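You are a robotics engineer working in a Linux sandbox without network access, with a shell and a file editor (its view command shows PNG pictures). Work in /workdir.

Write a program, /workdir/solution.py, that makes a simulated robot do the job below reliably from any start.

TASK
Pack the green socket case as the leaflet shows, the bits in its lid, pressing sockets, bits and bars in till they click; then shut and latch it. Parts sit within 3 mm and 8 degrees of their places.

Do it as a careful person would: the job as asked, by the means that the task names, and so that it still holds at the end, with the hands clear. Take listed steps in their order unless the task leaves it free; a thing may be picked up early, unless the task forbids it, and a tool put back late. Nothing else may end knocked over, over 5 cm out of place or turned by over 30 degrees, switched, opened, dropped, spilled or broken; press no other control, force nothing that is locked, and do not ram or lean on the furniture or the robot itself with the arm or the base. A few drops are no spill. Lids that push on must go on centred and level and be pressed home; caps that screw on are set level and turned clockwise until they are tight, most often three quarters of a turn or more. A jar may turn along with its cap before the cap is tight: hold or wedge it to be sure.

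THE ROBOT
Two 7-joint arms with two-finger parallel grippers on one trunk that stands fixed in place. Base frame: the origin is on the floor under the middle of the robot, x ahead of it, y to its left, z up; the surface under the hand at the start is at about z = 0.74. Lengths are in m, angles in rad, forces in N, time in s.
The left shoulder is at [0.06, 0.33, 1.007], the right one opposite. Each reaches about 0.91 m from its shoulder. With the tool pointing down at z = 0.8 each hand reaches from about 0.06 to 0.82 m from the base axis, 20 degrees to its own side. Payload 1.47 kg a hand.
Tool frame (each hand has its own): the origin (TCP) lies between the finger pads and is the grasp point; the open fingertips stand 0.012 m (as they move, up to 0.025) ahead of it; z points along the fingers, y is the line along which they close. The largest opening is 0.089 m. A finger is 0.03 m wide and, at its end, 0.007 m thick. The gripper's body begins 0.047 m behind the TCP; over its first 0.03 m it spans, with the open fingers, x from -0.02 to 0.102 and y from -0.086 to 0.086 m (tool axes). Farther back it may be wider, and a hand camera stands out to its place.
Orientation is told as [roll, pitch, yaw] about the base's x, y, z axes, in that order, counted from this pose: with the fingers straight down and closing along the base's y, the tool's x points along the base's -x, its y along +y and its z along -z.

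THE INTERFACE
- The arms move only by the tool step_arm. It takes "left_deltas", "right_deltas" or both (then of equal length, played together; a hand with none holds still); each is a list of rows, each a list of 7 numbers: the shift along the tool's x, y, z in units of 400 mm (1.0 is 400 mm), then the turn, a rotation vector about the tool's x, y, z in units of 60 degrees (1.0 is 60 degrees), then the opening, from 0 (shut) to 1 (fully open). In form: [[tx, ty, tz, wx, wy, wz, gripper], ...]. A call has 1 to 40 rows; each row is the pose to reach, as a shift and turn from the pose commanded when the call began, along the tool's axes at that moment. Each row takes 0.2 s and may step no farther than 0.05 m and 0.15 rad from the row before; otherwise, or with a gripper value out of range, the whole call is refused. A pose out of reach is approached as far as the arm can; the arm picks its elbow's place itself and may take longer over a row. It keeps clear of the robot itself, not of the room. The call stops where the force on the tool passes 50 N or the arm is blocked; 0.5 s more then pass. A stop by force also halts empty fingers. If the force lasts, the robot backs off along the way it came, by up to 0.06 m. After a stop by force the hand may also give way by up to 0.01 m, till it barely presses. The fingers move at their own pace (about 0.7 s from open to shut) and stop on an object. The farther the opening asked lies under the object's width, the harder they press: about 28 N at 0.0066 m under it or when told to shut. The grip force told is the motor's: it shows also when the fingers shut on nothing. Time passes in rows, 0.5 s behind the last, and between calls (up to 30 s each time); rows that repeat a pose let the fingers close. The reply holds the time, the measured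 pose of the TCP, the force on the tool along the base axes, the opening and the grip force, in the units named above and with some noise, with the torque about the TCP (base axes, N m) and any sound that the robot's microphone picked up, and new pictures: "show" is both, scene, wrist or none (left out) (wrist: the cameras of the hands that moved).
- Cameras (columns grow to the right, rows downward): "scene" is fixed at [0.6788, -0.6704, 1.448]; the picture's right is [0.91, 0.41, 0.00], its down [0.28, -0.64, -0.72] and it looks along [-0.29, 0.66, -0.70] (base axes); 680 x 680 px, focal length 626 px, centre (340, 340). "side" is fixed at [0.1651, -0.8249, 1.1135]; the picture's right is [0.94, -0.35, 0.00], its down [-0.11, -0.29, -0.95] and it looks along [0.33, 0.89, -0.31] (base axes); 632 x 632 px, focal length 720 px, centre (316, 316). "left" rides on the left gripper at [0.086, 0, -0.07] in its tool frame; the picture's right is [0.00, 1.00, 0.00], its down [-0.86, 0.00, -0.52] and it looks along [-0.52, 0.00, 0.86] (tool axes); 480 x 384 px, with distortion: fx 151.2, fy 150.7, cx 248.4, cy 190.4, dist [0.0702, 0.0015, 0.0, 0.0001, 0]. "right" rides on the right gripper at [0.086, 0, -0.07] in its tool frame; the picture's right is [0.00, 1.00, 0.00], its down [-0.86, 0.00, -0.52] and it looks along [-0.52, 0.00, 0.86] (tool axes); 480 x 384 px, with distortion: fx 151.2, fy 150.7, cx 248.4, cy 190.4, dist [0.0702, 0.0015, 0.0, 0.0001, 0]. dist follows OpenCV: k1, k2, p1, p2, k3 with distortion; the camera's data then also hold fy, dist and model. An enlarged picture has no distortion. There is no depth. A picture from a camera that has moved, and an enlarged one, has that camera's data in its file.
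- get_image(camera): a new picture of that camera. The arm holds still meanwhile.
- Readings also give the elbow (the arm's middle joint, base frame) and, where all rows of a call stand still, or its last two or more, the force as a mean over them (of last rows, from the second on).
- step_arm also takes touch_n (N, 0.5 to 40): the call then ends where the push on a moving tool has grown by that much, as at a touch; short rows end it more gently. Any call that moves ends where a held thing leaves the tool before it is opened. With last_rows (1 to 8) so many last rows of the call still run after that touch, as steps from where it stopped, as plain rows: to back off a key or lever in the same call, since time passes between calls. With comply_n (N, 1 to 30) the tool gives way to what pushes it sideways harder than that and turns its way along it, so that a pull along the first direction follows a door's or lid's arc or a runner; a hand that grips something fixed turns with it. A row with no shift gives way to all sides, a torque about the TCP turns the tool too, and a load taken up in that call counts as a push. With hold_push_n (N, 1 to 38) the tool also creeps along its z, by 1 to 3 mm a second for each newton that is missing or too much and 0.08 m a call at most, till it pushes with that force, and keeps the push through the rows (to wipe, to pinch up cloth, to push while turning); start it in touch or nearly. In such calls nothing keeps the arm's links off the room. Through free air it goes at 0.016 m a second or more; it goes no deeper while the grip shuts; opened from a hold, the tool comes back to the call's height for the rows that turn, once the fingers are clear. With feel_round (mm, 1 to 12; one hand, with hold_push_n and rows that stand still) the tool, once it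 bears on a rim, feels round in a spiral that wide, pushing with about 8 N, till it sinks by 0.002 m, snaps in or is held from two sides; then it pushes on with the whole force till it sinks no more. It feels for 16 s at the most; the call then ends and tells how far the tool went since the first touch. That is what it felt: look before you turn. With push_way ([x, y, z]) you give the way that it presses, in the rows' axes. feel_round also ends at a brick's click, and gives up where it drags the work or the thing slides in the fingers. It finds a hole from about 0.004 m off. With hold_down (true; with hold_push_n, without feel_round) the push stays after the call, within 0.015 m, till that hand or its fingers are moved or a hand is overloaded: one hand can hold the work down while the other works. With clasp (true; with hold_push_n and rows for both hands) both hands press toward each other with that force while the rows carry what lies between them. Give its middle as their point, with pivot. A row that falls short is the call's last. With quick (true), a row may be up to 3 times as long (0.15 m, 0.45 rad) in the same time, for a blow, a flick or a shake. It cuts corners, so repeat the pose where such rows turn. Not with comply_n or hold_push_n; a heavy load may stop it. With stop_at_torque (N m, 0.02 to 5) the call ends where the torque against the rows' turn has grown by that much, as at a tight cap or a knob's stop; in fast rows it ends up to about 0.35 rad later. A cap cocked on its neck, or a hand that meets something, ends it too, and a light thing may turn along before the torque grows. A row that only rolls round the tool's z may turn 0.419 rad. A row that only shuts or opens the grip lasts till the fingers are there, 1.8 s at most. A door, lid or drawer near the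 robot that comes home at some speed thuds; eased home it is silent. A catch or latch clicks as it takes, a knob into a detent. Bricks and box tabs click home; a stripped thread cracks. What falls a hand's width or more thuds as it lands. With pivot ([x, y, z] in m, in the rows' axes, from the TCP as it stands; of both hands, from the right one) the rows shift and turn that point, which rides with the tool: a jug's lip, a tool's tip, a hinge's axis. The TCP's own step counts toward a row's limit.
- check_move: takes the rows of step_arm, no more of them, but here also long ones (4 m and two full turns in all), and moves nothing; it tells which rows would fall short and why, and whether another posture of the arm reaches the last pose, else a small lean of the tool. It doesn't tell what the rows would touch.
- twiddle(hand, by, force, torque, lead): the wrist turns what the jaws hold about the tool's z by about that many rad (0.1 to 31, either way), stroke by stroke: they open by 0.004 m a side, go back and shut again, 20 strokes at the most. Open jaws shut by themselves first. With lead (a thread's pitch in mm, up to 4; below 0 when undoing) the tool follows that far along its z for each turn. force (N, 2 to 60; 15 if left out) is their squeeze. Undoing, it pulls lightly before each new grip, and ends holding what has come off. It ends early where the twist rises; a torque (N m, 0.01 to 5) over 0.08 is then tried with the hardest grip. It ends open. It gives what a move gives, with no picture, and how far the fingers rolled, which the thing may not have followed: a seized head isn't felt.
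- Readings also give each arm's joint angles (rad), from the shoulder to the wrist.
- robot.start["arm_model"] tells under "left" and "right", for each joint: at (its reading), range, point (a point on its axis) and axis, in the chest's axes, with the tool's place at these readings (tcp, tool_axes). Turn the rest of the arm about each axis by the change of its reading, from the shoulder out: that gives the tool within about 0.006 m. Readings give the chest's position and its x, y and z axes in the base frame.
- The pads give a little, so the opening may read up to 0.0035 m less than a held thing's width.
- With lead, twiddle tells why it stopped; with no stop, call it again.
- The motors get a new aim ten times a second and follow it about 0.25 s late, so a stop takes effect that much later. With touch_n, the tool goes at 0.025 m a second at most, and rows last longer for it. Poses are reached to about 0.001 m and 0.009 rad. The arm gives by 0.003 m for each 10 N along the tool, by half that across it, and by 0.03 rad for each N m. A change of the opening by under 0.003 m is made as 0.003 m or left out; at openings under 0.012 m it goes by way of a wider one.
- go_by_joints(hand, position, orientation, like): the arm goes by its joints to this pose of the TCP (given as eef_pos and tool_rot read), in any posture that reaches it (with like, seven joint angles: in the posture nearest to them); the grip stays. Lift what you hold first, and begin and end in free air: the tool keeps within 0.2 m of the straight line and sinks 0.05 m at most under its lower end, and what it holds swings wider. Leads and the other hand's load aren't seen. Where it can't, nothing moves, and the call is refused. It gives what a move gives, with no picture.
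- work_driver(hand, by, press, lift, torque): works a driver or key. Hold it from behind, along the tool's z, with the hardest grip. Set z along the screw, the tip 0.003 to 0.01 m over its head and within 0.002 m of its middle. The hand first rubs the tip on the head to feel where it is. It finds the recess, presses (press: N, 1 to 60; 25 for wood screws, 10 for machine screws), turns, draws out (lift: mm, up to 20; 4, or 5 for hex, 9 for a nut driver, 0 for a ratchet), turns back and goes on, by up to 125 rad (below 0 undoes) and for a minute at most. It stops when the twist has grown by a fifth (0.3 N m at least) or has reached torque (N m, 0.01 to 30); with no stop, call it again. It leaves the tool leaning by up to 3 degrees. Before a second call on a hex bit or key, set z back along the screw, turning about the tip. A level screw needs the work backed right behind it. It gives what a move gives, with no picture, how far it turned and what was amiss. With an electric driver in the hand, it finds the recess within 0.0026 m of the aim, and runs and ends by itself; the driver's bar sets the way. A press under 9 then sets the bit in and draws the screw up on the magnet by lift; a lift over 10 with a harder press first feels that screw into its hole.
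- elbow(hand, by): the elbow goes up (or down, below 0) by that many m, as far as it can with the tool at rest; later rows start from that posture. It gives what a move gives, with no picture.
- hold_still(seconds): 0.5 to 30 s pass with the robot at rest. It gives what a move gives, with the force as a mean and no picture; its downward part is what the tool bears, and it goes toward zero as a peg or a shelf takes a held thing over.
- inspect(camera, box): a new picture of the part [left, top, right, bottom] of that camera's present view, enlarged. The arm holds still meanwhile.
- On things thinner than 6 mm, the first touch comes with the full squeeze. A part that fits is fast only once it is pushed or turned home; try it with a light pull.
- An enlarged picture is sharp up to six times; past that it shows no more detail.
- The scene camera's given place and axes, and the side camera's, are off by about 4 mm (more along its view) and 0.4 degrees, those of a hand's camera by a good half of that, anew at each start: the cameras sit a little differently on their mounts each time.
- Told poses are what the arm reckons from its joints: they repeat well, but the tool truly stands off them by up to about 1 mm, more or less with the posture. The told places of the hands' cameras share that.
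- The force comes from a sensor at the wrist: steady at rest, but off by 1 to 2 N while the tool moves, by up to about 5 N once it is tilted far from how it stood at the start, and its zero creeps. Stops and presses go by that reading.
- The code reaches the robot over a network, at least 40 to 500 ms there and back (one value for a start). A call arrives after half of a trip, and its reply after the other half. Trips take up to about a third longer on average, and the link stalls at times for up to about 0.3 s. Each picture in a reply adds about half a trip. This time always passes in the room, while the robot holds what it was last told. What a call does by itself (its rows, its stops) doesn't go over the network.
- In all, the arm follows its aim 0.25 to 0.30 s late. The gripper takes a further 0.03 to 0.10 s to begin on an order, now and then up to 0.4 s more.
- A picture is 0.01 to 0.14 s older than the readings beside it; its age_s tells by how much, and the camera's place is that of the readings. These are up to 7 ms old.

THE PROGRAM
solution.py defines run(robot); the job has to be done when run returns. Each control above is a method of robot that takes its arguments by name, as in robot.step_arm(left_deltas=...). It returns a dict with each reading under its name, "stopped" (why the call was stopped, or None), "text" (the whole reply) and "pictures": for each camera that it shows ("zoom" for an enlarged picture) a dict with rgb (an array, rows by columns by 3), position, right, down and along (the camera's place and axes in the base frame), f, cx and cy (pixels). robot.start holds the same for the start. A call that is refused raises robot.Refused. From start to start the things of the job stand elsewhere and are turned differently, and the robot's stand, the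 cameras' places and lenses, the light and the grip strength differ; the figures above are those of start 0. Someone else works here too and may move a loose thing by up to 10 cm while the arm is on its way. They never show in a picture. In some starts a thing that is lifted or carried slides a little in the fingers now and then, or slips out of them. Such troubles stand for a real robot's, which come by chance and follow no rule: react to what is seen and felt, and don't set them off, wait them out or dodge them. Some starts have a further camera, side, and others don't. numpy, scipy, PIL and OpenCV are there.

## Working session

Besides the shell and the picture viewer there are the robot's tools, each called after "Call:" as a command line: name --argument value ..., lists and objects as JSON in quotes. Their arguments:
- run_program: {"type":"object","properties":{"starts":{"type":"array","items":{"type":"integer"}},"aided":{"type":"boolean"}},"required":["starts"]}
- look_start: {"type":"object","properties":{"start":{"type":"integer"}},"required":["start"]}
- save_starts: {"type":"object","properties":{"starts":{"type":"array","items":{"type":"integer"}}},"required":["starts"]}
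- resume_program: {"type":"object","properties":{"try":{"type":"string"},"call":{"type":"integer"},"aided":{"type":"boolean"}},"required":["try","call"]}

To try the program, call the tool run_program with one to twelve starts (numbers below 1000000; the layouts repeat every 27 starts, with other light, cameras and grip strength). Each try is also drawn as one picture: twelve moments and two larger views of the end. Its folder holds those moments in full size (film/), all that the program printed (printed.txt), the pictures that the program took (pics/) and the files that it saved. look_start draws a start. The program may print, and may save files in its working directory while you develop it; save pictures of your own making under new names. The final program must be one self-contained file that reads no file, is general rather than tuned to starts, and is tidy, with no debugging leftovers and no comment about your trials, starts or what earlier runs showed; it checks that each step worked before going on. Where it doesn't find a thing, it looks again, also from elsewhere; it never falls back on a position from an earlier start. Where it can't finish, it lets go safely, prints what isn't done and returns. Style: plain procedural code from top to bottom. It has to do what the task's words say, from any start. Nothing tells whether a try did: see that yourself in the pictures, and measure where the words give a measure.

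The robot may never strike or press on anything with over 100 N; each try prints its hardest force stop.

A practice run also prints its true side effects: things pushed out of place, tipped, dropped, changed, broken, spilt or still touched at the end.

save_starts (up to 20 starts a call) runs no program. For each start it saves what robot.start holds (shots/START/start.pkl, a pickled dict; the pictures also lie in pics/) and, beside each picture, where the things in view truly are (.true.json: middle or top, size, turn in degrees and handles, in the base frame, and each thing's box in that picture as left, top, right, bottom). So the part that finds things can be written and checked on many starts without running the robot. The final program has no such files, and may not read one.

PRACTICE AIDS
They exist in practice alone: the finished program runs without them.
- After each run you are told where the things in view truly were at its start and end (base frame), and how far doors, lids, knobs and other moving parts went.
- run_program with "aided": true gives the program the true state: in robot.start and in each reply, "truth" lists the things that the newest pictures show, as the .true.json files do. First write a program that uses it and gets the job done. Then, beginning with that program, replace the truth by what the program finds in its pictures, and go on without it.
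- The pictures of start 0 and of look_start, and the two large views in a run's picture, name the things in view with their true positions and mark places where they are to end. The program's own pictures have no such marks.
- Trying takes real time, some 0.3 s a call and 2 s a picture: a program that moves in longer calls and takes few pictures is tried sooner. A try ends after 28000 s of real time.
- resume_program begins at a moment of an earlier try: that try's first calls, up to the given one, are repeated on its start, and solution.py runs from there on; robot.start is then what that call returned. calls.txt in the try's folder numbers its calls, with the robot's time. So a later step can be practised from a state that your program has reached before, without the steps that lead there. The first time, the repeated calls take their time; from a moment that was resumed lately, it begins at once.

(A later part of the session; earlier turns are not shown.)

Call:
run_program --starts '[321,322,323,324,325,326,327,328,329,330,331,333]'

```text
start 321: the program ran to its end; ended at 1289 s after 941 calls; force stops 1, the hardest at 50 N; side effects: none; picture: runs/042_start321/film.png
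truly, at the start (base frame, m): green socket case middle [0.389, -0.114, 0.753], turned -93.0 degrees; large ratchet middle [0.556, -0.386, 0.753], turned -88.0 degrees; ten millimetre socket middle [0.323, 0.131, 0.748], turned -30.0 degrees; eleven millimetre socket middle [0.549, 0.126, 0.749], turned -25.0 degrees; twelve millimetre socket middle [0.67, 0.01, 0.749], turned -108.0 degrees; thirteen millimetre socket middle [0.54, 0.048, 0.75], turned 18.0 degrees; fourteen millimetre socket middle [0.602, 0.095, 0.75], turned 13.0 degrees; fifteen millimetre socket middle [0.297, 0.209, 0.751], turned -61.0 degrees; seventeen millimetre socket middle [0.381, 0.201, 0.752], turned 57.0 degrees; nineteen millimetre socket middle [0.685, 0.068, 0.755], turned 139.0 degrees; red bit socket middle [0.375, -0.373, 0.749], turned 105.0 degrees; orange bit socket middle [0.423, -0.45, 0.749], turned -121.0 degrees; yellow bit socket middle [0.326, -0.32, 0.749], turned 73.0 degrees; green bit socket middle [0.374, -0.545, 0.749], turned -108.0 degrees; blue bit socket middle [0.497, -0.526, 0.749], turned 158.0 degrees; purple bit socket middle [0.335, -0.482, 0.749], turned 169.0 degrees
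truly, at the end (base frame, m): green socket case middle [0.389, -0.113, 0.753], turned -92.0 degrees; large ratchet middle [0.344, -0.117, 0.759], turned -92.0 degrees; ten millimetre socket middle [0.442, -0.005, 0.76], turned 138.0 degrees; eleven millimetre socket middle [0.441, -0.035, 0.76], turned 151.0 degrees; twelve millimetre socket middle [0.44, -0.065, 0.76], turned 69.0 degrees; thirteen millimetre socket middle [0.438, -0.096, 0.76], turned -137.0 degrees; fourteen millimetre socket middle [0.437, -0.127, 0.76], turned -75.0 degrees; fifteen millimetre socket middle [0.436, -0.158, 0.76], turned 118.0 degrees; seventeen millimetre socket middle [0.434, -0.19, 0.76], turned -124.0 degrees; nineteen millimetre socket middle [0.433, -0.221, 0.76], turned 136.0 degrees; red bit socket middle [0.395, -0.008, 0.777], turned 88.0 degrees; orange bit socket middle [0.393, -0.043, 0.777], turned 88.0 degrees; yellow bit socket middle [0.392, -0.078, 0.777], turned 89.0 degrees; green bit socket middle [0.391, -0.113, 0.777], turned 87.0 degrees; blue bit socket middle [0.389, -0.148, 0.777], turned 89.0 degrees; purple bit socket middle [0.388, -0.183, 0.777], turned 88.0 degrees
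The case is packed, shut and latched.

start 322: the program ran to its end; ended at 1975 s after 1452 calls; force stops 1, the hardest at 50 N; side effects: none; picture: runs/042_start322/film.png
truly, at the start (base frame, m): green socket case middle [0.438, 0.1, 0.753], turned -90.0 degrees; large ratchet middle [0.609, -0.138, 0.753], turned -78.0 degrees; ten millimetre socket middle [0.369, 0.292, 0.748], turned -69.0 degrees; eleven millimetre socket middle [0.564, 0.35, 0.749], turned 49.0 degrees; twelve millimetre socket middle [0.352, 0.446, 0.749], turned -109.0 degrees; thirteen millimetre socket middle [0.458, 0.341, 0.75], turned 137.0 degrees; fourteen millimetre socket middle [0.365, 0.502, 0.75], turned 57.0 degrees; fifteen millimetre socket middle [0.502, 0.408, 0.751], turned 160.0 degrees; seventeen millimetre socket middle [0.402, 0.35, 0.752], turned -166.0 degrees; nineteen millimetre socket middle [0.734, 0.352, 0.755], turned -128.0 degrees; red bit socket middle [0.355, -0.152, 0.749], turned 86.0 degrees; orange bit socket middle [0.356, -0.342, 0.749], turned -97.0 degrees; yellow bit socket middle [0.432, -0.076, 0.749], turned 87.0 degrees; green bit socket middle [0.505, -0.1, 0.749], turned 153.0 degrees; blue bit socket middle [0.449, -0.203, 0.749], turned 142.0 degrees; purple bit socket middle [0.45, -0.265, 0.749], turned 99.0 degrees
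truly, at the end (base frame, m): green socket case middle [0.434, 0.102, 0.753], turned -90.0 degrees; large ratchet middle [0.388, 0.096, 0.759], turned -90.0 degrees; ten millimetre socket middle [0.481, 0.212, 0.76], turned 111.0 degrees; eleven millimetre socket middle [0.481, 0.182, 0.76], turned -139.0 degrees; twelve millimetre socket middle [0.482, 0.152, 0.76], turned 70.0 degrees; thirteen millimetre socket middle [0.482, 0.121, 0.76], turned -43.0 degrees; fourteen millimetre socket middle [0.482, 0.09, 0.76], turned -92.0 degrees; fifteen millimetre socket middle [0.482, 0.059, 0.76], turned -41.0 degrees; seventeen millimetre socket middle [0.483, 0.027, 0.76], turned 73.0 degrees; nineteen millimetre socket middle [0.483, -0.005, 0.76], turned -128.0 degrees; red bit socket middle [0.434, 0.207, 0.777], turned 90.0 degrees; orange bit socket middle [0.435, 0.172, 0.777], turned 90.0 degrees; yellow bit socket middle [0.435, 0.137, 0.777], turned 90.0 degrees; green bit socket middle [0.435, 0.102, 0.777], turned 91.0 degrees; blue bit socket middle [0.435, 0.067, 0.777], turned 91.0 degrees; purple bit socket middle [0.436, 0.032, 0.777], turned 90.0 degrees
Setback with the 11 mm socket: it has slipped out of the fingers
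Setback with the 11 mm socket: the 11 mm socket is not where it was
Setback with the 15 mm socket: it has slipped out of the fingers
Setback with the 15 mm socket: it has slipped out of the fingers
Setback with the long bar: it has slipped out of the fingers
Setback with the purple bit: it has slipped out of the fingers
The case is packed, shut and latched.

start 323: the program ran to its end; ended at 14029 s after 8173 calls; force stops 1, the hardest at 50 N; side effects: none; picture: runs/042_start323/film.png
truly, at the start (base frame, m): green socket case middle [0.517, 0.0, 0.753], turned -90.0 degrees; large ratchet middle [0.724, -0.303, 0.753], turned -88.0 degrees; ten millimetre socket middle [0.559, 0.304, 0.748], turned 36.0 degrees; eleven millimetre socket middle [0.571, 0.191, 0.749], turned -14.0 degrees; twelve millimetre socket middle [0.678, 0.206, 0.749], turned 171.0 degrees; thirteen millimetre socket middle [0.627, 0.236, 0.75], turned -22.0 degrees; fourteen millimetre socket middle [0.808, 0.186, 0.75], turned 112.0 degrees; fifteen millimetre socket middle [0.528, 0.238, 0.751], turned 123.0 degrees; seventeen millimetre socket middle [0.452, 0.181, 0.752], turned -89.0 degrees; nineteen millimetre socket middle [0.832, 0.107, 0.755], turned -24.0 degrees; red bit socket middle [0.513, -0.191, 0.749], turned -12.0 degrees; orange bit socket middle [0.656, -0.202, 0.749], turned -59.0 degrees; yellow bit socket middle [0.647, -0.41, 0.749], turned -104.0 degrees; green bit socket middle [0.541, -0.374, 0.749], turned 71.0 degrees; blue bit socket middle [0.651, -0.291, 0.749], turned 61.0 degrees; purple bit socket middle [0.447, -0.218, 0.749], turned 134.0 degrees
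truly, at the end (base frame, m): green socket case middle [0.475, 0.0, 0.753], turned -90.0 degrees; large ratchet middle [0.43, -0.006, 0.759], turned -90.0 degrees; ten millimetre socket middle [0.523, 0.11, 0.76], turned -157.0 degrees; eleven millimetre socket middle [0.524, 0.08, 0.76], turned 165.0 degrees; twelve millimetre socket middle [0.524, 0.049, 0.76], turned 22.0 degrees; thirteen millimetre socket middle [0.524, 0.019, 0.76], turned 158.0 degrees; fourteen millimetre socket middle [0.524, -0.012, 0.76], turned -97.0 degrees; fifteen millimetre socket middle [0.524, -0.044, 0.76], turned -117.0 degrees; seventeen millimetre socket middle [0.524, -0.075, 0.76], turned 90.0 degrees; nineteen millimetre socket middle [0.521, -0.288, 0.755], turned -24.0 degrees; red bit socket middle [0.632, 0.106, 0.757], turned 91.0 degrees; orange bit socket middle [0.633, 0.071, 0.757], turned 91.0 degrees; yellow bit socket middle [0.633, 0.036, 0.757], turned 91.0 degrees; green bit socket middle [0.633, 0.001, 0.757], turned 91.0 degrees; blue bit socket middle [0.633, -0.034, 0.757], turned 91.0 degrees; purple bit socket middle [0.633, -0.069, 0.757], turned 90.0 degrees
ack with the red bit: the red bit is not where it was
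Setback with the red bit: the red bit is not where it was
Setback with the red bit: the red bit is not in view
Setback with the red bit: the red bit is not where it was
Setback with the red bit: the red bit is not where it was
Setback with the orange bit: the orange bit is not where it was
Setback with the orange bit: the orange bit is not where it was
Setback with the orange bit: the orange bit is not where it was
Setback with the orange bit: the orange bit is not in view
Setback with the orange bit: the orange bit is not where it was
Setback with the 19 mm socket: the 19 mm socket is not where it was
Setback with the 19 mm socket: the 19 mm socket is not where it was
Setback with the 19 mm socket: the 19 mm socket is not where it was
Setback with the 19 mm socket: the 19 mm socket is not where it was
Setback with the 19 mm socket: the 19 mm socket is not where it was
Setback with the 19 mm socket: the 19 mm socket is not where it was
Setback with the 19 mm socket: the 19 mm socket is not where it was
Setback with the short bar: the short bar is not where it was
Setback with the short bar: the short bar is not where it was
Setback with the short bar: the short bar is not where it was
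Setback with the short bar: the short bar is not where it was
Setback with the short bar: the short bar is not where it was
Setback with the short bar: the short bar is not where it was
Setback with the short bar: the short bar is not where it was
Setback with the 19 mm socket: the 19 mm socket is not where it was
Setback with the 19 mm socket: the 19 mm socket is not where it was
Setback with the 19 mm socket: the 19 mm socket is not where it was
Setback with the 19 mm socket: the 19 mm socket is not where it was
Setback with the 19 mm socket: the 19 mm socket is not where it was
Setback with the 19 mm socket: the 19 mm socket is not where it was
Setback with the 19 mm socket: the 19 mm socket is not where it was
Setback with the short bar: the short bar is not where it was
Setback with the short bar: the short bar is not where it was
Setback with the short bar: the short bar is not where it was
Setback with the short bar: the short bar is not where it was
Setback with the short bar: the short bar is not where it was
Setback with the short bar: the short bar is not where it was
Setback with the short bar: the short bar is not where it was
Not done: the case is still open, and these are not packed: 19 mm socket, short bar

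start 324: the program ran to its end; ended at 1342 s after 1071 calls; force stops 0; side effects: none; picture: runs/042_start324/film.png
truly, at the start (base frame, m): green socket case middle [0.447, 0.039, 0.753], turned -88.0 degrees; large ratchet middle [0.607, -0.207, 0.753], turned -93.0 degrees; ten millimetre socket middle [0.329, 0.154, 0.748], turned 67.0 degrees; eleven millimetre socket middle [0.394, 0.301, 0.749], turned -73.0 degrees; twelve millimetre socket middle [0.674, 0.356, 0.749], turned 118.0 degrees; thirteen millimetre socket middle [0.468, 0.422, 0.75], turned 18.0 degrees; fourteen millimetre socket middle [0.717, 0.12, 0.75], turned -100.0 degrees; fifteen millimetre socket middle [0.544, 0.35, 0.751], turned -51.0 degrees; seventeen millimetre socket middle [0.443, 0.289, 0.752], turned -118.0 degrees; nineteen millimetre socket middle [0.36, 0.247, 0.755], turned 79.0 degrees; red bit socket middle [0.437, -0.341, 0.749], turned 49.0 degrees; orange bit socket middle [0.481, -0.194, 0.749], turned -36.0 degrees; yellow bit socket middle [0.348, -0.167, 0.749], turned 112.0 degrees; green bit socket middle [0.532, -0.361, 0.749], turned 130.0 degrees; blue bit socket middle [0.458, -0.256, 0.749], turned 56.0 degrees; purple bit socket middle [0.375, -0.347, 0.749], turned -4.0 degrees
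truly, at the end (base frame, m): green socket case middle [0.44, 0.042, 0.753], turned -88.0 degrees; large ratchet middle [0.395, 0.035, 0.759], turned -88.0 degrees; ten millimetre socket middle [0.484, 0.154, 0.76], turned -109.0 degrees; eleven millimetre socket middle [0.485, 0.123, 0.76], turned 112.0 degrees; twelve millimetre socket middle [0.487, 0.093, 0.76], turned -60.0 degrees; thirteen millimetre socket middle [0.488, 0.062, 0.76], turned 171.0 degrees; fourteen millimetre socket middle [0.489, 0.031, 0.76], turned 172.0 degrees; fifteen millimetre socket middle [0.49, 0.0, 0.76], turned 114.0 degrees; seventeen millimetre socket middle [0.492, -0.031, 0.76], turned 67.0 degrees; nineteen millimetre socket middle [0.493, -0.063, 0.76], turned 81.0 degrees; red bit socket middle [0.437, 0.147, 0.777], turned 93.0 degrees; orange bit socket middle [0.439, 0.112, 0.777], turned -87.0 degrees; yellow bit socket middle [0.44, 0.077, 0.777], turned 92.0 degrees; green bit socket middle [0.442, 0.042, 0.777], turned 92.0 degrees; blue bit socket middle [0.443, 0.007, 0.777], turned 92.0 degrees; purple bit socket middle [0.445, -0.028, 0.777], turned 92.0 degrees
Setback with the 15 mm socket: it has slipped out of the fingers
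Setback with the orange bit: it has slipped out of the fingers
Setback with the orange bit: it has slipped out of the fingers
The case is packed, shut and latched.

start 325: the program ran to its end; ended at 1046 s after 872 calls; force stops 1, the hardest at 50 N; side effects: none; picture: runs/042_start325/film.png
truly, at the start (base frame, m): green socket case middle [0.488, 0.05, 0.753], turned -90.0 degrees; large ratchet middle [0.66, -0.282, 0.753], turned -94.0 degrees; ten millimetre socket middle [0.507, 0.253, 0.748], turned 87.0 degrees; eleven millimetre socket middle [0.529, 0.409, 0.749], turned -31.0 degrees; twelve millimetre socket middle [0.801, 0.352, 0.749], turned 35.0 degrees; thirteen millimetre socket middle [0.39, 0.402, 0.75], turned -84.0 degrees; fourteen millimetre socket middle [0.768, 0.298, 0.75], turned 145.0 degrees; fifteen millimetre socket middle [0.491, 0.303, 0.751], turned -75.0 degrees; seventeen millimetre socket middle [0.42, 0.246, 0.752], turned -122.0 degrees; nineteen millimetre socket middle [0.576, 0.347, 0.755], turned -37.0 degrees; red bit socket middle [0.594, -0.146, 0.749], turned -50.0 degrees; orange bit socket middle [0.411, -0.214, 0.749], turned -62.0 degrees; yellow bit socket middle [0.397, -0.128, 0.749], turned -99.0 degrees; green bit socket middle [0.55, -0.338, 0.749], turned -63.0 degrees; blue bit socket middle [0.48, -0.212, 0.749], turned -105.0 degrees; purple bit socket middle [0.385, 0.012, 0.749], turned -172.0 degrees
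truly, at the end (base frame, m): green socket case middle [0.487, 0.05, 0.753], turned -90.0 degrees; large ratchet middle [0.441, 0.044, 0.759], turned -90.0 degrees; ten millimetre socket middle [0.534, 0.16, 0.76], turned -92.0 degrees; eleven millimetre socket middle [0.534, 0.13, 0.76], turned 179.0 degrees; twelve millimetre socket middle [0.535, 0.1, 0.76], turned 95.0 degrees; thirteen millimetre socket middle [0.535, 0.069, 0.76], turned 94.0 degrees; fourteen millimetre socket middle [0.535, 0.038, 0.76], turned -2.0 degrees; fifteen millimetre socket middle [0.535, 0.007, 0.76], turned 109.0 degrees; seventeen millimetre socket middle [0.535, -0.025, 0.76], turned 58.0 degrees; nineteen millimetre socket middle [0.536, -0.057, 0.76], turned -36.0 degrees; red bit socket middle [0.487, 0.155, 0.777], turned 90.0 degrees; orange bit socket middle [0.488, 0.12, 0.777], turned 90.0 degrees; yellow bit socket middle [0.488, 0.085, 0.777], turned 90.0 degrees; green bit socket middle [0.488, 0.05, 0.777], turned 90.0 degrees; blue bit socket middle [0.488, 0.015, 0.777], turned 91.0 degrees; purple bit socket middle [0.488, -0.02, 0.777], turned 91.0 degrees
The case is packed, shut and latched.

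start 326: the program ran to its end; ended at 1054 s after 855 calls; force stops 1, the hardest at 50 N; side effects: none; picture: runs/042_start326/film.png
truly, at the start (base frame, m): green socket case middle [0.473, 0.113, 0.753], turned -97.0 degrees; large ratchet middle [0.621, -0.219, 0.753], turned -94.0 degrees; ten millimetre socket middle [0.568, 0.486, 0.748], turned -124.0 degrees; eleven millimetre socket middle [0.545, 0.316, 0.749], turned -62.0 degrees; twelve millimetre socket middle [0.661, 0.459, 0.749], turned 131.0 degrees; thirteen millimetre socket middle [0.346, 0.256, 0.75], turned 54.0 degrees; fourteen millimetre socket middle [0.427, 0.394, 0.75], turned 33.0 degrees; fifteen millimetre socket middle [0.376, 0.322, 0.751], turned 125.0 degrees; seventeen millimetre socket middle [0.503, 0.406, 0.752], turned 180.0 degrees; nineteen millimetre socket middle [0.489, 0.343, 0.755], turned 22.0 degrees; red bit socket middle [0.454, -0.126, 0.749], turned 167.0 degrees; orange bit socket middle [0.399, -0.073, 0.749], turned 98.0 degrees; yellow bit socket middle [0.324, -0.109, 0.749], turned 1.0 degrees; green bit socket middle [0.357, -0.263, 0.749], turned -127.0 degrees; blue bit socket middle [0.355, -0.17, 0.749], turned 103.0 degrees; purple bit socket middle [0.443, -0.276, 0.749], turned -34.0 degrees
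truly, at the end (base frame, m): green socket case middle [0.469, 0.113, 0.753], turned -96.0 degrees; large ratchet middle [0.424, 0.113, 0.759], turned -96.0 degrees; ten millimetre socket middle [0.53, 0.217, 0.76], turned 49.0 degrees; eleven millimetre socket middle [0.526, 0.187, 0.76], turned 112.0 degrees; twelve millimetre socket middle [0.523, 0.157, 0.76], turned -85.0 degrees; thirteen millimetre socket middle [0.519, 0.126, 0.761], turned -131.0 degrees; fourteen millimetre socket middle [0.516, 0.095, 0.76], turned 176.0 degrees; fifteen millimetre socket middle [0.513, 0.064, 0.76], turned -61.0 degrees; seventeen millimetre socket middle [0.509, 0.033, 0.76], turned 51.0 degrees; nineteen millimetre socket middle [0.506, 0.001, 0.76], turned 16.0 degrees; red bit socket middle [0.483, 0.217, 0.777], turned 84.0 degrees; orange bit socket middle [0.479, 0.183, 0.777], turned 84.0 degrees; yellow bit socket middle [0.475, 0.148, 0.777], turned 85.0 degrees; green bit socket middle [0.471, 0.113, 0.777], turned 83.0 degrees; blue bit socket middle [0.467, 0.078, 0.777], turned 84.0 degrees; purple bit socket middle [0.463, 0.044, 0.777], turned 86.0 degrees
The case is packed, shut and latched.

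start 327: the program ran to its end; ended at 1772 s after 1142 calls; force stops 1, the hardest at 50 N; side effects: none; picture: runs/042_start327/film.png
truly, at the start (base frame, m): green socket case middle [0.495, 0.105, 0.753], turned -94.0 degrees; large ratchet middle [0.681, -0.173, 0.753], turned -90.0 degrees; ten millimetre socket middle [0.685, 0.358, 0.748], turned 43.0 degrees; eleven millimetre socket middle [0.467, 0.316, 0.749], turned -82.0 degrees; twelve millimetre socket middle [0.776, 0.064, 0.749], turned 19.0 degrees; thirteen millimetre socket middle [0.373, 0.358, 0.75], turned 35.0 degrees; fourteen millimetre socket middle [0.609, 0.354, 0.75], turned 110.0 degrees; fifteen millimetre socket middle [0.793, 0.406, 0.751], turned -144.0 degrees; seventeen millimetre socket middle [0.552, 0.366, 0.752], turned 171.0 degrees; nineteen millimetre socket middle [0.772, 0.256, 0.755], turned 51.0 degrees; red bit socket middle [0.38, 0.134, 0.749], turned -172.0 degrees; orange bit socket middle [0.406, -0.182, 0.749], turned -1.0 degrees; yellow bit socket middle [0.539, -0.164, 0.749], turned -32.0 degrees; green bit socket middle [0.537, -0.286, 0.749], turned 127.0 degrees; blue bit socket middle [0.38, 0.067, 0.749], turned -11.0 degrees; purple bit socket middle [0.479, -0.137, 0.749], turned -137.0 degrees
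truly, at the end (base frame, m): green socket case middle [0.482, 0.106, 0.753], turned -94.0 degrees; large ratchet middle [0.436, 0.104, 0.759], turned -94.0 degrees; ten millimetre socket middle [0.538, 0.212, 0.76], turned -113.0 degrees; eleven millimetre socket middle [0.536, 0.182, 0.76], turned 98.0 degrees; twelve millimetre socket middle [0.533, 0.152, 0.76], turned 125.0 degrees; thirteen millimetre socket middle [0.531, 0.121, 0.76], turned -71.0 degrees; fourteen millimetre socket middle [0.529, 0.09, 0.76], turned -74.0 degrees; fifteen millimetre socket middle [0.527, 0.059, 0.76], turned 62.0 degrees; seventeen millimetre socket middle [0.525, 0.028, 0.76], turned -74.0 degrees; nineteen millimetre socket middle [0.523, -0.004, 0.76], turned 63.0 degrees; red bit socket middle [0.49, 0.211, 0.777], turned 85.0 degrees; orange bit socket middle [0.488, 0.176, 0.777], turned 86.0 degrees; yellow bit socket middle [0.486, 0.141, 0.777], turned 86.0 degrees; green bit socket middle [0.483, 0.106, 0.777], turned 86.0 degrees; blue bit socket middle [0.481, 0.071, 0.777], turned 85.0 degrees; purple bit socket middle [0.478, 0.036, 0.777], turned 87.0 degrees
Setback with the 12 mm socket: it has slipped out of the fingers
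Setback with the 13 mm socket: it has slipped out of the fingers
Setback with the long bar: it has slipped out of the fingers
The case is packed, shut and latched.

start 328: the program ran to its end; ended at 1936 s after 1372 calls; force stops 0; side effects: none; picture: runs/042_start328/film.png
truly, at the start (base frame, m): green socket case middle [0.491, -0.016, 0.753], turned -88.0 degrees; large ratchet middle [0.664, -0.298, 0.753], turned -91.0 degrees; ten millimetre socket middle [0.593, 0.252, 0.748], turned -69.0 degrees; eleven millimetre socket middle [0.66, 0.241, 0.749], turned -57.0 degrees; twelve millimetre socket middle [0.628, 0.34, 0.749], turned -86.0 degrees; thirteen millimetre socket middle [0.383, 0.093, 0.75], turned 89.0 degrees; fourteen millimetre socket middle [0.431, 0.166, 0.75], turned -12.0 degrees; fifteen millimetre socket middle [0.671, 0.174, 0.751], turned 154.0 degrees; seventeen millimetre socket middle [0.555, 0.183, 0.752], turned 132.0 degrees; nineteen millimetre socket middle [0.684, 0.34, 0.755], turned -123.0 degrees; red bit socket middle [0.457, -0.292, 0.749], turned 35.0 degrees; orange bit socket middle [0.618, -0.165, 0.749], turned 89.0 degrees; yellow bit socket middle [0.455, -0.203, 0.749], turned 160.0 degrees; green bit socket middle [0.505, -0.375, 0.749], turned 132.0 degrees; blue bit socket middle [0.417, -0.38, 0.749], turned 155.0 degrees; purple bit socket middle [0.531, -0.259, 0.749], turned 81.0 degrees
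truly, at the end (base frame, m): green socket case middle [0.487, -0.016, 0.753], turned -88.0 degrees; large ratchet middle [0.441, -0.023, 0.759], turned -88.0 degrees; ten millimetre socket middle [0.531, 0.096, 0.76], turned 113.0 degrees; eleven millimetre socket middle [0.532, 0.066, 0.76], turned -174.0 degrees; twelve millimetre socket middle [0.533, 0.035, 0.76], turned 95.0 degrees; thirteen millimetre socket middle [0.535, 0.005, 0.76], turned -116.0 degrees; fourteen millimetre socket middle [0.536, -0.026, 0.76], turned 170.0 degrees; fifteen millimetre socket middle [0.537, -0.057, 0.76], turned -133.0 degrees; seventeen millimetre socket middle [0.538, -0.089, 0.76], turned -104.0 degrees; nineteen millimetre socket middle [0.539, -0.121, 0.76], turned -121.0 degrees; red bit socket middle [0.484, 0.089, 0.777], turned 93.0 degrees; orange bit socket middle [0.486, 0.054, 0.777], turned 91.0 degrees; yellow bit socket middle [0.487, 0.019, 0.777], turned 92.0 degrees; green bit socket middle [0.488, -0.016, 0.777], turned 92.0 degrees; blue bit socket middle [0.49, -0.051, 0.777], turned 93.0 degrees; purple bit socket middle [0.491, -0.086, 0.777], turned 92.0 degrees
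Setback with the 13 mm socket: the fingers did not close on the 13 mm socket
Setback with the 15 mm socket: the 15 mm socket is not under the fingers
Setback with the 15 mm socket: the 15 mm socket is not where it was
The case is packed, shut and latched.

start 329: the program ran to its end; ended at 1125 s after 897 calls; force stops 2, the hardest at 50 N; side effects: none; picture: runs/042_start329/film.png
truly, at the start (base frame, m): green socket case middle [0.381, -0.005, 0.753], turned -92.0 degrees; large ratchet middle [0.585, -0.295, 0.753], turned -87.0 degrees; ten millimetre socket middle [0.262, -0.005, 0.748], turned 80.0 degrees; eleven millimetre socket middle [0.502, 0.332, 0.749], turned -160.0 degrees; twelve millimetre socket middle [0.607, 0.271, 0.749], turned -58.0 degrees; thirteen millimetre socket middle [0.501, 0.275, 0.75], turned -65.0 degrees; fourteen millimetre socket middle [0.704, 0.139, 0.75], turned -88.0 degrees; fifteen millimetre socket middle [0.658, 0.068, 0.751], turned 98.0 degrees; seventeen millimetre socket middle [0.383, 0.319, 0.752], turned 119.0 degrees; nineteen millimetre socket middle [0.437, 0.31, 0.755], turned 10.0 degrees; red bit socket middle [0.314, -0.251, 0.749], turned -111.0 degrees; orange bit socket middle [0.459, -0.178, 0.749], turned -118.0 degrees; yellow bit socket middle [0.38, -0.185, 0.749], turned 101.0 degrees; green bit socket middle [0.443, -0.338, 0.749], turned -83.0 degrees; blue bit socket middle [0.375, -0.434, 0.749], turned -54.0 degrees; purple bit socket middle [0.343, -0.312, 0.749], turned 61.0 degrees
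truly, at the end (base frame, m): green socket case middle [0.38, -0.004, 0.753], turned -92.0 degrees; large ratchet middle [0.335, -0.008, 0.759], turned -92.0 degrees; ten millimetre socket middle [0.432, 0.104, 0.76], turned -101.0 degrees; eleven millimetre socket middle [0.431, 0.074, 0.76], turned 75.0 degrees; twelve millimetre socket middle [0.43, 0.043, 0.76], turned 119.0 degrees; thirteen millimetre socket middle [0.429, 0.013, 0.76], turned 112.0 degrees; fourteen millimetre socket middle [0.428, -0.018, 0.76], turned 90.0 degrees; fifteen millimetre socket middle [0.427, -0.05, 0.76], turned -85.0 degrees; seventeen millimetre socket middle [0.426, -0.081, 0.76], turned -94.0 degrees; nineteen millimetre socket middle [0.425, -0.113, 0.76], turned 8.0 degrees; red bit socket middle [0.385, 0.101, 0.777], turned 87.0 degrees; orange bit socket middle [0.384, 0.066, 0.777], turned 89.0 degrees; yellow bit socket middle [0.383, 0.031, 0.777], turned 88.0 degrees; green bit socket middle [0.381, -0.004, 0.777], turned 88.0 degrees; blue bit socket middle [0.38, -0.039, 0.777], turned 87.0 degrees; purple bit socket middle [0.379, -0.074, 0.777], turned 89.0 degrees
The case is packed, shut and latched.

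start 330: the program ran to its end; ended at 1607 s after 1297 calls; force stops 2, the hardest at 50 N; side effects: none; picture: runs/042_start330/film.png
truly, at the start (base frame, m): green socket case middle [0.525, -0.096, 0.753], turned -97.0 degrees; large ratchet middle [0.685, -0.485, 0.753], turned -87.0 degrees; ten millimetre socket middle [0.397, -0.112, 0.748], turned -103.0 degrees; eleven millimetre socket middle [0.386, -0.168, 0.749], turned 175.0 degrees; twelve millimetre socket middle [0.497, 0.188, 0.749], turned 93.0 degrees; thirteen millimetre socket middle [0.392, 0.088, 0.75], turned -143.0 degrees; fourteen millimetre socket middle [0.706, 0.088, 0.75], turned -173.0 degrees; fifteen millimetre socket middle [0.467, 0.119, 0.751], turned -87.0 degrees; seventeen millimetre socket middle [0.621, 0.166, 0.752], turned 177.0 degrees; nineteen millimetre socket middle [0.626, 0.116, 0.755], turned -103.0 degrees; red bit socket middle [0.391, -0.027, 0.749], turned -175.0 degrees; orange bit socket middle [0.568, -0.402, 0.749], turned 169.0 degrees; yellow bit socket middle [0.511, -0.287, 0.749], turned 59.0 degrees; green bit socket middle [0.474, -0.429, 0.749], turned 121.0 degrees; blue bit socket middle [0.374, -0.222, 0.749], turned 147.0 degrees; purple bit socket middle [0.652, -0.305, 0.749], turned 30.0 degrees
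truly, at the end (base frame, m): green socket case middle [0.523, -0.096, 0.753], turned -97.0 degrees; large ratchet middle [0.478, -0.095, 0.759], turned -97.0 degrees; ten millimetre socket middle [0.585, 0.007, 0.76], turned 68.0 degrees; eleven millimetre socket middle [0.581, -0.023, 0.76], turned -99.0 degrees; twelve millimetre socket middle [0.577, -0.053, 0.76], turned -95.0 degrees; thirteen millimetre socket middle [0.574, -0.084, 0.76], turned 37.0 degrees; fourteen millimetre socket middle [0.57, -0.114, 0.76], turned 0.0 degrees; fifteen millimetre socket middle [0.566, -0.145, 0.76], turned 85.0 degrees; seventeen millimetre socket middle [0.562, -0.177, 0.76], turned 24.0 degrees; nineteen millimetre socket middle [0.559, -0.208, 0.76], turned -122.0 degrees; red bit socket middle [0.538, 0.008, 0.777], turned 84.0 degrees; orange bit socket middle [0.533, -0.027, 0.777], turned 83.0 degrees; yellow bit socket middle [0.529, -0.062, 0.777], turned 84.0 degrees; green bit socket middle [0.525, -0.096, 0.777], turned 83.0 degrees; blue bit socket middle [0.521, -0.131, 0.777], turned 84.0 degrees; purple bit socket middle [0.516, -0.166, 0.777], turned 83.0 degrees
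Setback with the 17 mm socket: the 17 mm socket is not where it was
Setback with the 17 mm socket: the 17 mm socket does not go into its seat
Setback with the 17 mm socket: the 17 mm socket does not go into its seat
Setback with the 17 mm socket: the 17 mm socket does not go into its seat
Setback with the 17 mm socket: the 17 mm socket does not go into its seat
Setback with the 17 mm socket: the 17 mm socket does not go into its seat
Setback with the 17 mm socket: the 17 mm socket does not go into its seat
Setback with the 19 mm socket: the 19 mm socket is not where it was
The case is packed, shut and latched.

start 331: the program ran to its end; ended at 1497 s after 1106 calls; force stops 1, the hardest at 50 N; side effects: none; picture: runs/042_start331/film.png
truly, at the start (base frame, m): green socket case middle [0.438, -0.1, 0.753], turned -90.0 degrees; large ratchet middle [0.625, -0.346, 0.753], turned -94.0 degrees; ten millimetre socket middle [0.483, 0.137, 0.748], turned 152.0 degrees; eleven millimetre socket middle [0.529, 0.1, 0.749], turned 91.0 degrees; twelve millimetre socket middle [0.407, 0.138, 0.749], turned 81.0 degrees; thirteen millimetre socket middle [0.522, 0.205, 0.75], turned -56.0 degrees; fourteen millimetre socket middle [0.584, 0.086, 0.75], turned -5.0 degrees; fifteen millimetre socket middle [0.454, 0.231, 0.751], turned 151.0 degrees; seventeen millimetre socket middle [0.715, -0.01, 0.752], turned 114.0 degrees; nineteen millimetre socket middle [0.717, 0.248, 0.755], turned -177.0 degrees; red bit socket middle [0.501, -0.351, 0.749], turned -177.0 degrees; orange bit socket middle [0.504, -0.298, 0.749], turned 95.0 degrees; yellow bit socket middle [0.374, -0.468, 0.749], turned 63.0 degrees; green bit socket middle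 [0.4, -0.303, 0.749], turned 10.0 degrees; blue bit socket middle [0.391, -0.391, 0.749], turned -144.0 degrees; purple bit socket middle [0.327, -0.356, 0.749], turned 93.0 degrees
truly, at the end (base frame, m): green socket case middle [0.419, -0.1, 0.753], turned -90.0 degrees; large ratchet middle [0.374, -0.105, 0.759], turned -90.0 degrees; ten millimetre socket middle [0.468, 0.01, 0.76], turned -58.0 degrees; eleven millimetre socket middle [0.468, -0.02, 0.76], turned -57.0 degrees; twelve millimetre socket middle [0.468, -0.051, 0.76], turned -99.0 degrees; thirteen millimetre socket middle [0.468, -0.082, 0.76], turned 127.0 degrees; fourteen millimetre socket middle [0.467, -0.113, 0.76], turned 139.0 degrees; fifteen millimetre socket middle [0.467, -0.144, 0.76], turned 9.0 degrees; seventeen millimetre socket middle [0.467, -0.175, 0.76], turned -68.0 degrees; nineteen millimetre socket middle [0.467, -0.207, 0.76], turned -178.0 degrees; red bit socket middle [0.421, 0.005, 0.777], turned 88.0 degrees; orange bit socket middle [0.421, -0.03, 0.777], turned 89.0 degrees; yellow bit socket middle [0.421, -0.065, 0.777], turned 90.0 degrees; green bit socket middle [0.421, -0.1, 0.777], turned 90.0 degrees; blue bit socket middle [0.42, -0.135, 0.777], turned 88.0 degrees; purple bit socket middle [0.42, -0.17, 0.777], turned 89.0 degrees
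Setback with the 15 mm socket: it has slipped out of the fingers
Setback with the 15 mm socket: it has slipped out of the fingers
Setback with the short bar: the fingers did not close on the short bar
Setback with the orange bit: it has slipped out of the fingers
The case is packed, shut and latched.

start 333: the program ran to its end; ended at 1307 s after 1035 calls; force stops 1, the hardest at 50 N; side effects: none; picture: runs/042_start333/film.png
truly, at the start (base frame, m): green socket case middle [0.501, 0.025, 0.753], turned -87.0 degrees; large ratchet middle [0.673, -0.291, 0.753], turned -93.0 degrees; ten millimetre socket middle [0.368, 0.119, 0.748], turned -160.0 degrees; eleven millimetre socket middle [0.635, 0.334, 0.749], turned 117.0 degrees; twelve millimetre socket middle [0.701, 0.309, 0.749], turned -174.0 degrees; thirteen millimetre socket middle [0.58, 0.211, 0.75], turned 162.0 degrees; fourteen millimetre socket middle [0.387, -0.01, 0.75], turned 64.0 degrees; fifteen millimetre socket middle [0.499, 0.25, 0.751], turned -23.0 degrees; seventeen millimetre socket middle [0.39, 0.264, 0.752], turned -60.0 degrees; nineteen millimetre socket middle [0.379, 0.362, 0.755], turned -41.0 degrees; red bit socket middle [0.417, -0.185, 0.749], turned -135.0 degrees; orange bit socket middle [0.457, -0.289, 0.749], turned -44.0 degrees; yellow bit socket middle [0.379, -0.086, 0.749], turned -28.0 degrees; green bit socket middle [0.59, -0.26, 0.749], turned 5.0 degrees; blue bit socket middle [0.535, -0.22, 0.749], turned 82.0 degrees; purple bit socket middle [0.467, -0.21, 0.749], turned -178.0 degrees
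truly, at the end (base frame, m): green socket case middle [0.459, 0.024, 0.753], turned -87.0 degrees; large ratchet middle [0.414, 0.015, 0.759], turned -87.0 degrees; ten millimetre socket middle [0.502, 0.136, 0.76], turned 54.0 degrees; eleven millimetre socket middle [0.503, 0.106, 0.76], turned -66.0 degrees; twelve millimetre socket middle [0.505, 0.075, 0.76], turned 47.0 degrees; thirteen millimetre socket middle [0.506, 0.044, 0.76], turned -45.0 degrees; fourteen millimetre socket middle [0.508, 0.013, 0.76], turned -84.0 degrees; fifteen millimetre socket middle [0.509, -0.018, 0.76], turned 100.0 degrees; seventeen millimetre socket middle [0.511, -0.049, 0.76], turned -175.0 degrees; nineteen millimetre socket middle [0.512, -0.081, 0.76], turned -38.0 degrees; red bit socket middle [0.455, 0.129, 0.777], turned 92.0 degrees; orange bit socket middle [0.457, 0.094, 0.777], turned 93.0 degrees; yellow bit socket middle [0.458, 0.059, 0.777], turned 92.0 degrees; green bit socket middle [0.46, 0.024, 0.777], turned 92.0 degrees; blue bit socket middle [0.462, -0.011, 0.777], turned 92.0 degrees; purple bit socket middle [0.463, -0.046, 0.777], turned 92.0 degrees
Setback with the 12 mm socket: the 12 mm socket has not gone home
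Setback with the 12 mm socket: the 12 mm socket has slid in the fingers
The case is packed, shut and latched.
```

```bash
cd /workdir; grep -v "^\[ *[0-9]*\]    #" runs/042_start323/log.txt | grep -e "!!!" -e "survey" -e "calibrate" -e "match" -e "=====" -e "sight 19" | head -44 | cut -c1-260; echo ......; grep -e "17 mm" -e "19 mm" runs/042_start330/log.txt | grep -v -e held -e contact -e search | head -24 | cut -c1-220; tail -1 runs/042_start323/log.txt | cut -c1-40
```

```text
[   6] calibrate left (-1.6 2.3 0.1) 0.86
[  10] calibrate left (-1.6 2.3 0.1) 0.83
[  17] calibrate right (-0.9 0.9 3.4) 0.86
[  22] calibrate right (-1.0 0.9 3.4) 0.80
[  44] match 10 mm socket (62 0) ratchet (0 68) red bit (0 0)
[  47] match 11 mm socket (74 0) orange bit (0 67)
[  49] match 12 mm socket (48 61) yellow bit (72 49)
[  52] match 13 mm socket (75 60) green bit (0 66)
[  57] match 14 mm socket (47 72) blue bit (62 0)
[  61] match 15 mm socket (68 0) purple bit (0 59)
[  67] match 17 mm socket (0 62 50)
[ 216] match 10 mm socket (63 0 0 0 0 0 0 0 56 0 0) 19 mm socket (0 0 0 79 0 0 0 0 0 0 0) long bar (0 0 68 0 0 0 0 0 0 0 0) short bar (0 0 54 0 0 0 0 0 55 0 0) ratchet (0 68 0 0 0 0 0 0 0 0 0) red bit (0 0 0 0 0 0 0 0 55 0 0) white bit (0 0 0 0 0 53 0 0 62 0 0
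[ 223] match short bar (49 0 0 0 0 0) red bit (45 0 0 0 0 0)
[ 231] match short bar (49 0 0 0 0 50 43 0 0 0 40 40) red bit (45 43 0 0 0 0 0 0 0 0 0 0)
[ 231] survey (517.2 0.3 740.0) ['red bit']
[ 247] !!!!! the fingers did not close on the 10 mm socket
[ 255] calibrate left (-1.6 2.3 0.1) 0.88
[ 260] calibrate left (-1.6 2.3 0.1) 0.83
[ 267] calibrate right (-1.0 0.9 3.4) 0.86
[ 271] calibrate right (-1.0 0.9 3.4) 0.85
[ 278] match 10 mm socket (65) ratchet (0) red bit (0)
[ 279] match 11 mm socket (64 49) orange bit (48 66)
[ 280] match 12 mm socket (52 66) yellow bit (68 49)
[ 282] match 13 mm socket (79 51) green bit (0 75)
[ 283] match 14 mm socket (46 72) blue bit (62 47)
[ 284] match 15 mm socket (67) purple bit (0)
[ 285] match 17 mm socket (58 0)
[ 347] match 10 mm socket (65 0 0 0 0 0 0 0 0 0 0 0 0 0 0 0 0) 15 mm socket (54 66 0 0 0 0 0 0 0 0 0 0 0 0 0 0 0) 19 mm socket (0 55 75 0 0 0 0 0 0 0 0 0 0 0 0 0 0) long bar (0 0 0 62 0 0 0 0 0 0 0 0 53 0 53 0 0) short bar (0 0 0 0 0 0 0 0 0 0 0 0 0 0 54 0 0) 
[ 358] match ratchet (0 0 0 0 0 52 0 0 0 0 0 0 0 0 0 0) red bit (0 0 0 0 0 0 53 51 0 0 0 0 0 0 0 0) purple bit (0 0 0 0 0 0 55 49 0 0 0 0 0 0 0 0)
[ 363] match purple bit (0 40 0 0 0 39 55 49 0 0 0 0 0 0 0 0 0 0)
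[ 363] survey (517.5 -0.0 740.0) ['purple bit']
[ 424] ===== 10 mm socket clicked True
[ 473] ===== 11 mm socket clicked True
[ 521] ===== 12 mm socket clicked True
[ 592] ===== 13 mm socket clicked True
[ 646] ===== 14 mm socket clicked True
[ 702] ===== 15 mm socket clicked True
[ 759] ===== 17 mm socket clicked True
[ 764] sight 19 mm socket (-0.0 0.8 0.0) 0.0 deg 0.69 close (314.6 105.7 14.6) (0.00 0.00 1.00)
[ 778] !!!!! there is no bare table where the part was to be put down
[ 797] calibrate left (-1.7 2.3 0.2) 0.85
[ 802] calibrate left (-1.7 2.3 0.3) 0.84
[ 808] calibrate right (-1.0 0.9 3.5) 0.85
[ 812] calibrate right (-1.1 0.9 3.5) 0.84
......
[ 125] match 17 mm socket (67)
[ 184] match 19 mm socket (0 0 0 69 0 0) long bar (71 0 0 0 0 0) short bar (0 67 0 0 0 0) white bit (0 0 73 0 0 0)
[ 524] --- move 17 mm socket left (-0 -35) cost 3.4 room 5.9 open 36/24 (536.0 112.0 755.0)
[ 527] sight 17 mm socket (0.6 0.0 0.0) 1.4 deg 0.72
[ 538] --- move 17 mm socket right (0 0) cost 0.0 room 6.0 open 36/24 seat
[ 543] sight 17 mm socket (2.0 -3.5 -3.0) 90.0 deg 0.00
[ 545] sight 17 mm socket (0.0 0.0 0.0) 180.0 deg 0.00 close (-14.5 207.8 15.9) (0.00 0.00 -1.00)
[ 545] !!!!! the 17 mm socket is not where it was
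[ 586] match 17 mm socket ()
[ 621] match 17 mm socket (0 68 0 0 0 70 0) 19 mm socket (0 65 0 0 0 70 0) long bar (0 0 63 0 0 0 0) short bar (0 0 0 66 0 0 0) white bit (0 0 0 0 70 0 0)
[ 621] --- move 17 mm socket left (0 0) cost 1.5 room 6.0 open 36/24 seat
[ 631] sight 17 mm socket (-1.6 -0.4 0.0) 90.0 deg 0.00
[ 634] sight 17 mm socket (-1.6 0.8 0.0) 0.0 deg 0.63 close (71.3 223.7 15.0) (0.00 0.00 1.00)
[ 674] !!!!! the 17 mm socket does not go into its seat
[ 683] --- move 17 mm socket right (0 0) cost 0.0 room 6.0 open 36/24 seat
[ 688] sight 17 mm socket (-0.5 4.9 0.0) 0.0 deg 0.41
[ 690] sight 17 mm socket (-2.0 5.1 0.0) 0.0 deg 0.61 close (-66.9 -179.8 15.8) (0.00 0.00 1.00)
[ 691] --- move 17 mm socket right (0 0) cost 0.0 room 6.0 open 36/24 seat
[ 694] sight 17 mm socket (2.6 0.0 0.0) 90.0 deg 0.00
[ 697] sight 17 mm socket (2.2 -1.0 0.0) 0.0 deg 0.62 close (-64.6 -180.5 15.8) (0.00 0.00 1.00)
[ 742] !!!!! the 17 mm socket does not go into its seat
[ 756] --- move 17 mm socket right (0 0) cost 0.0 room 6.0 open 36/24 seat
[ 758] sight 17 mm socket (1.1 -3.4 0.0) 0.0 deg 0.46
[ 760] sight 17 mm socket (1.5 -3.6 0.0) 0.0 deg 0.68 close (-62.5 -187.6 14.7) (0.00 0.00 1.00)
[14664]    #8173 t14029 l n1 (300.2 500.
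```

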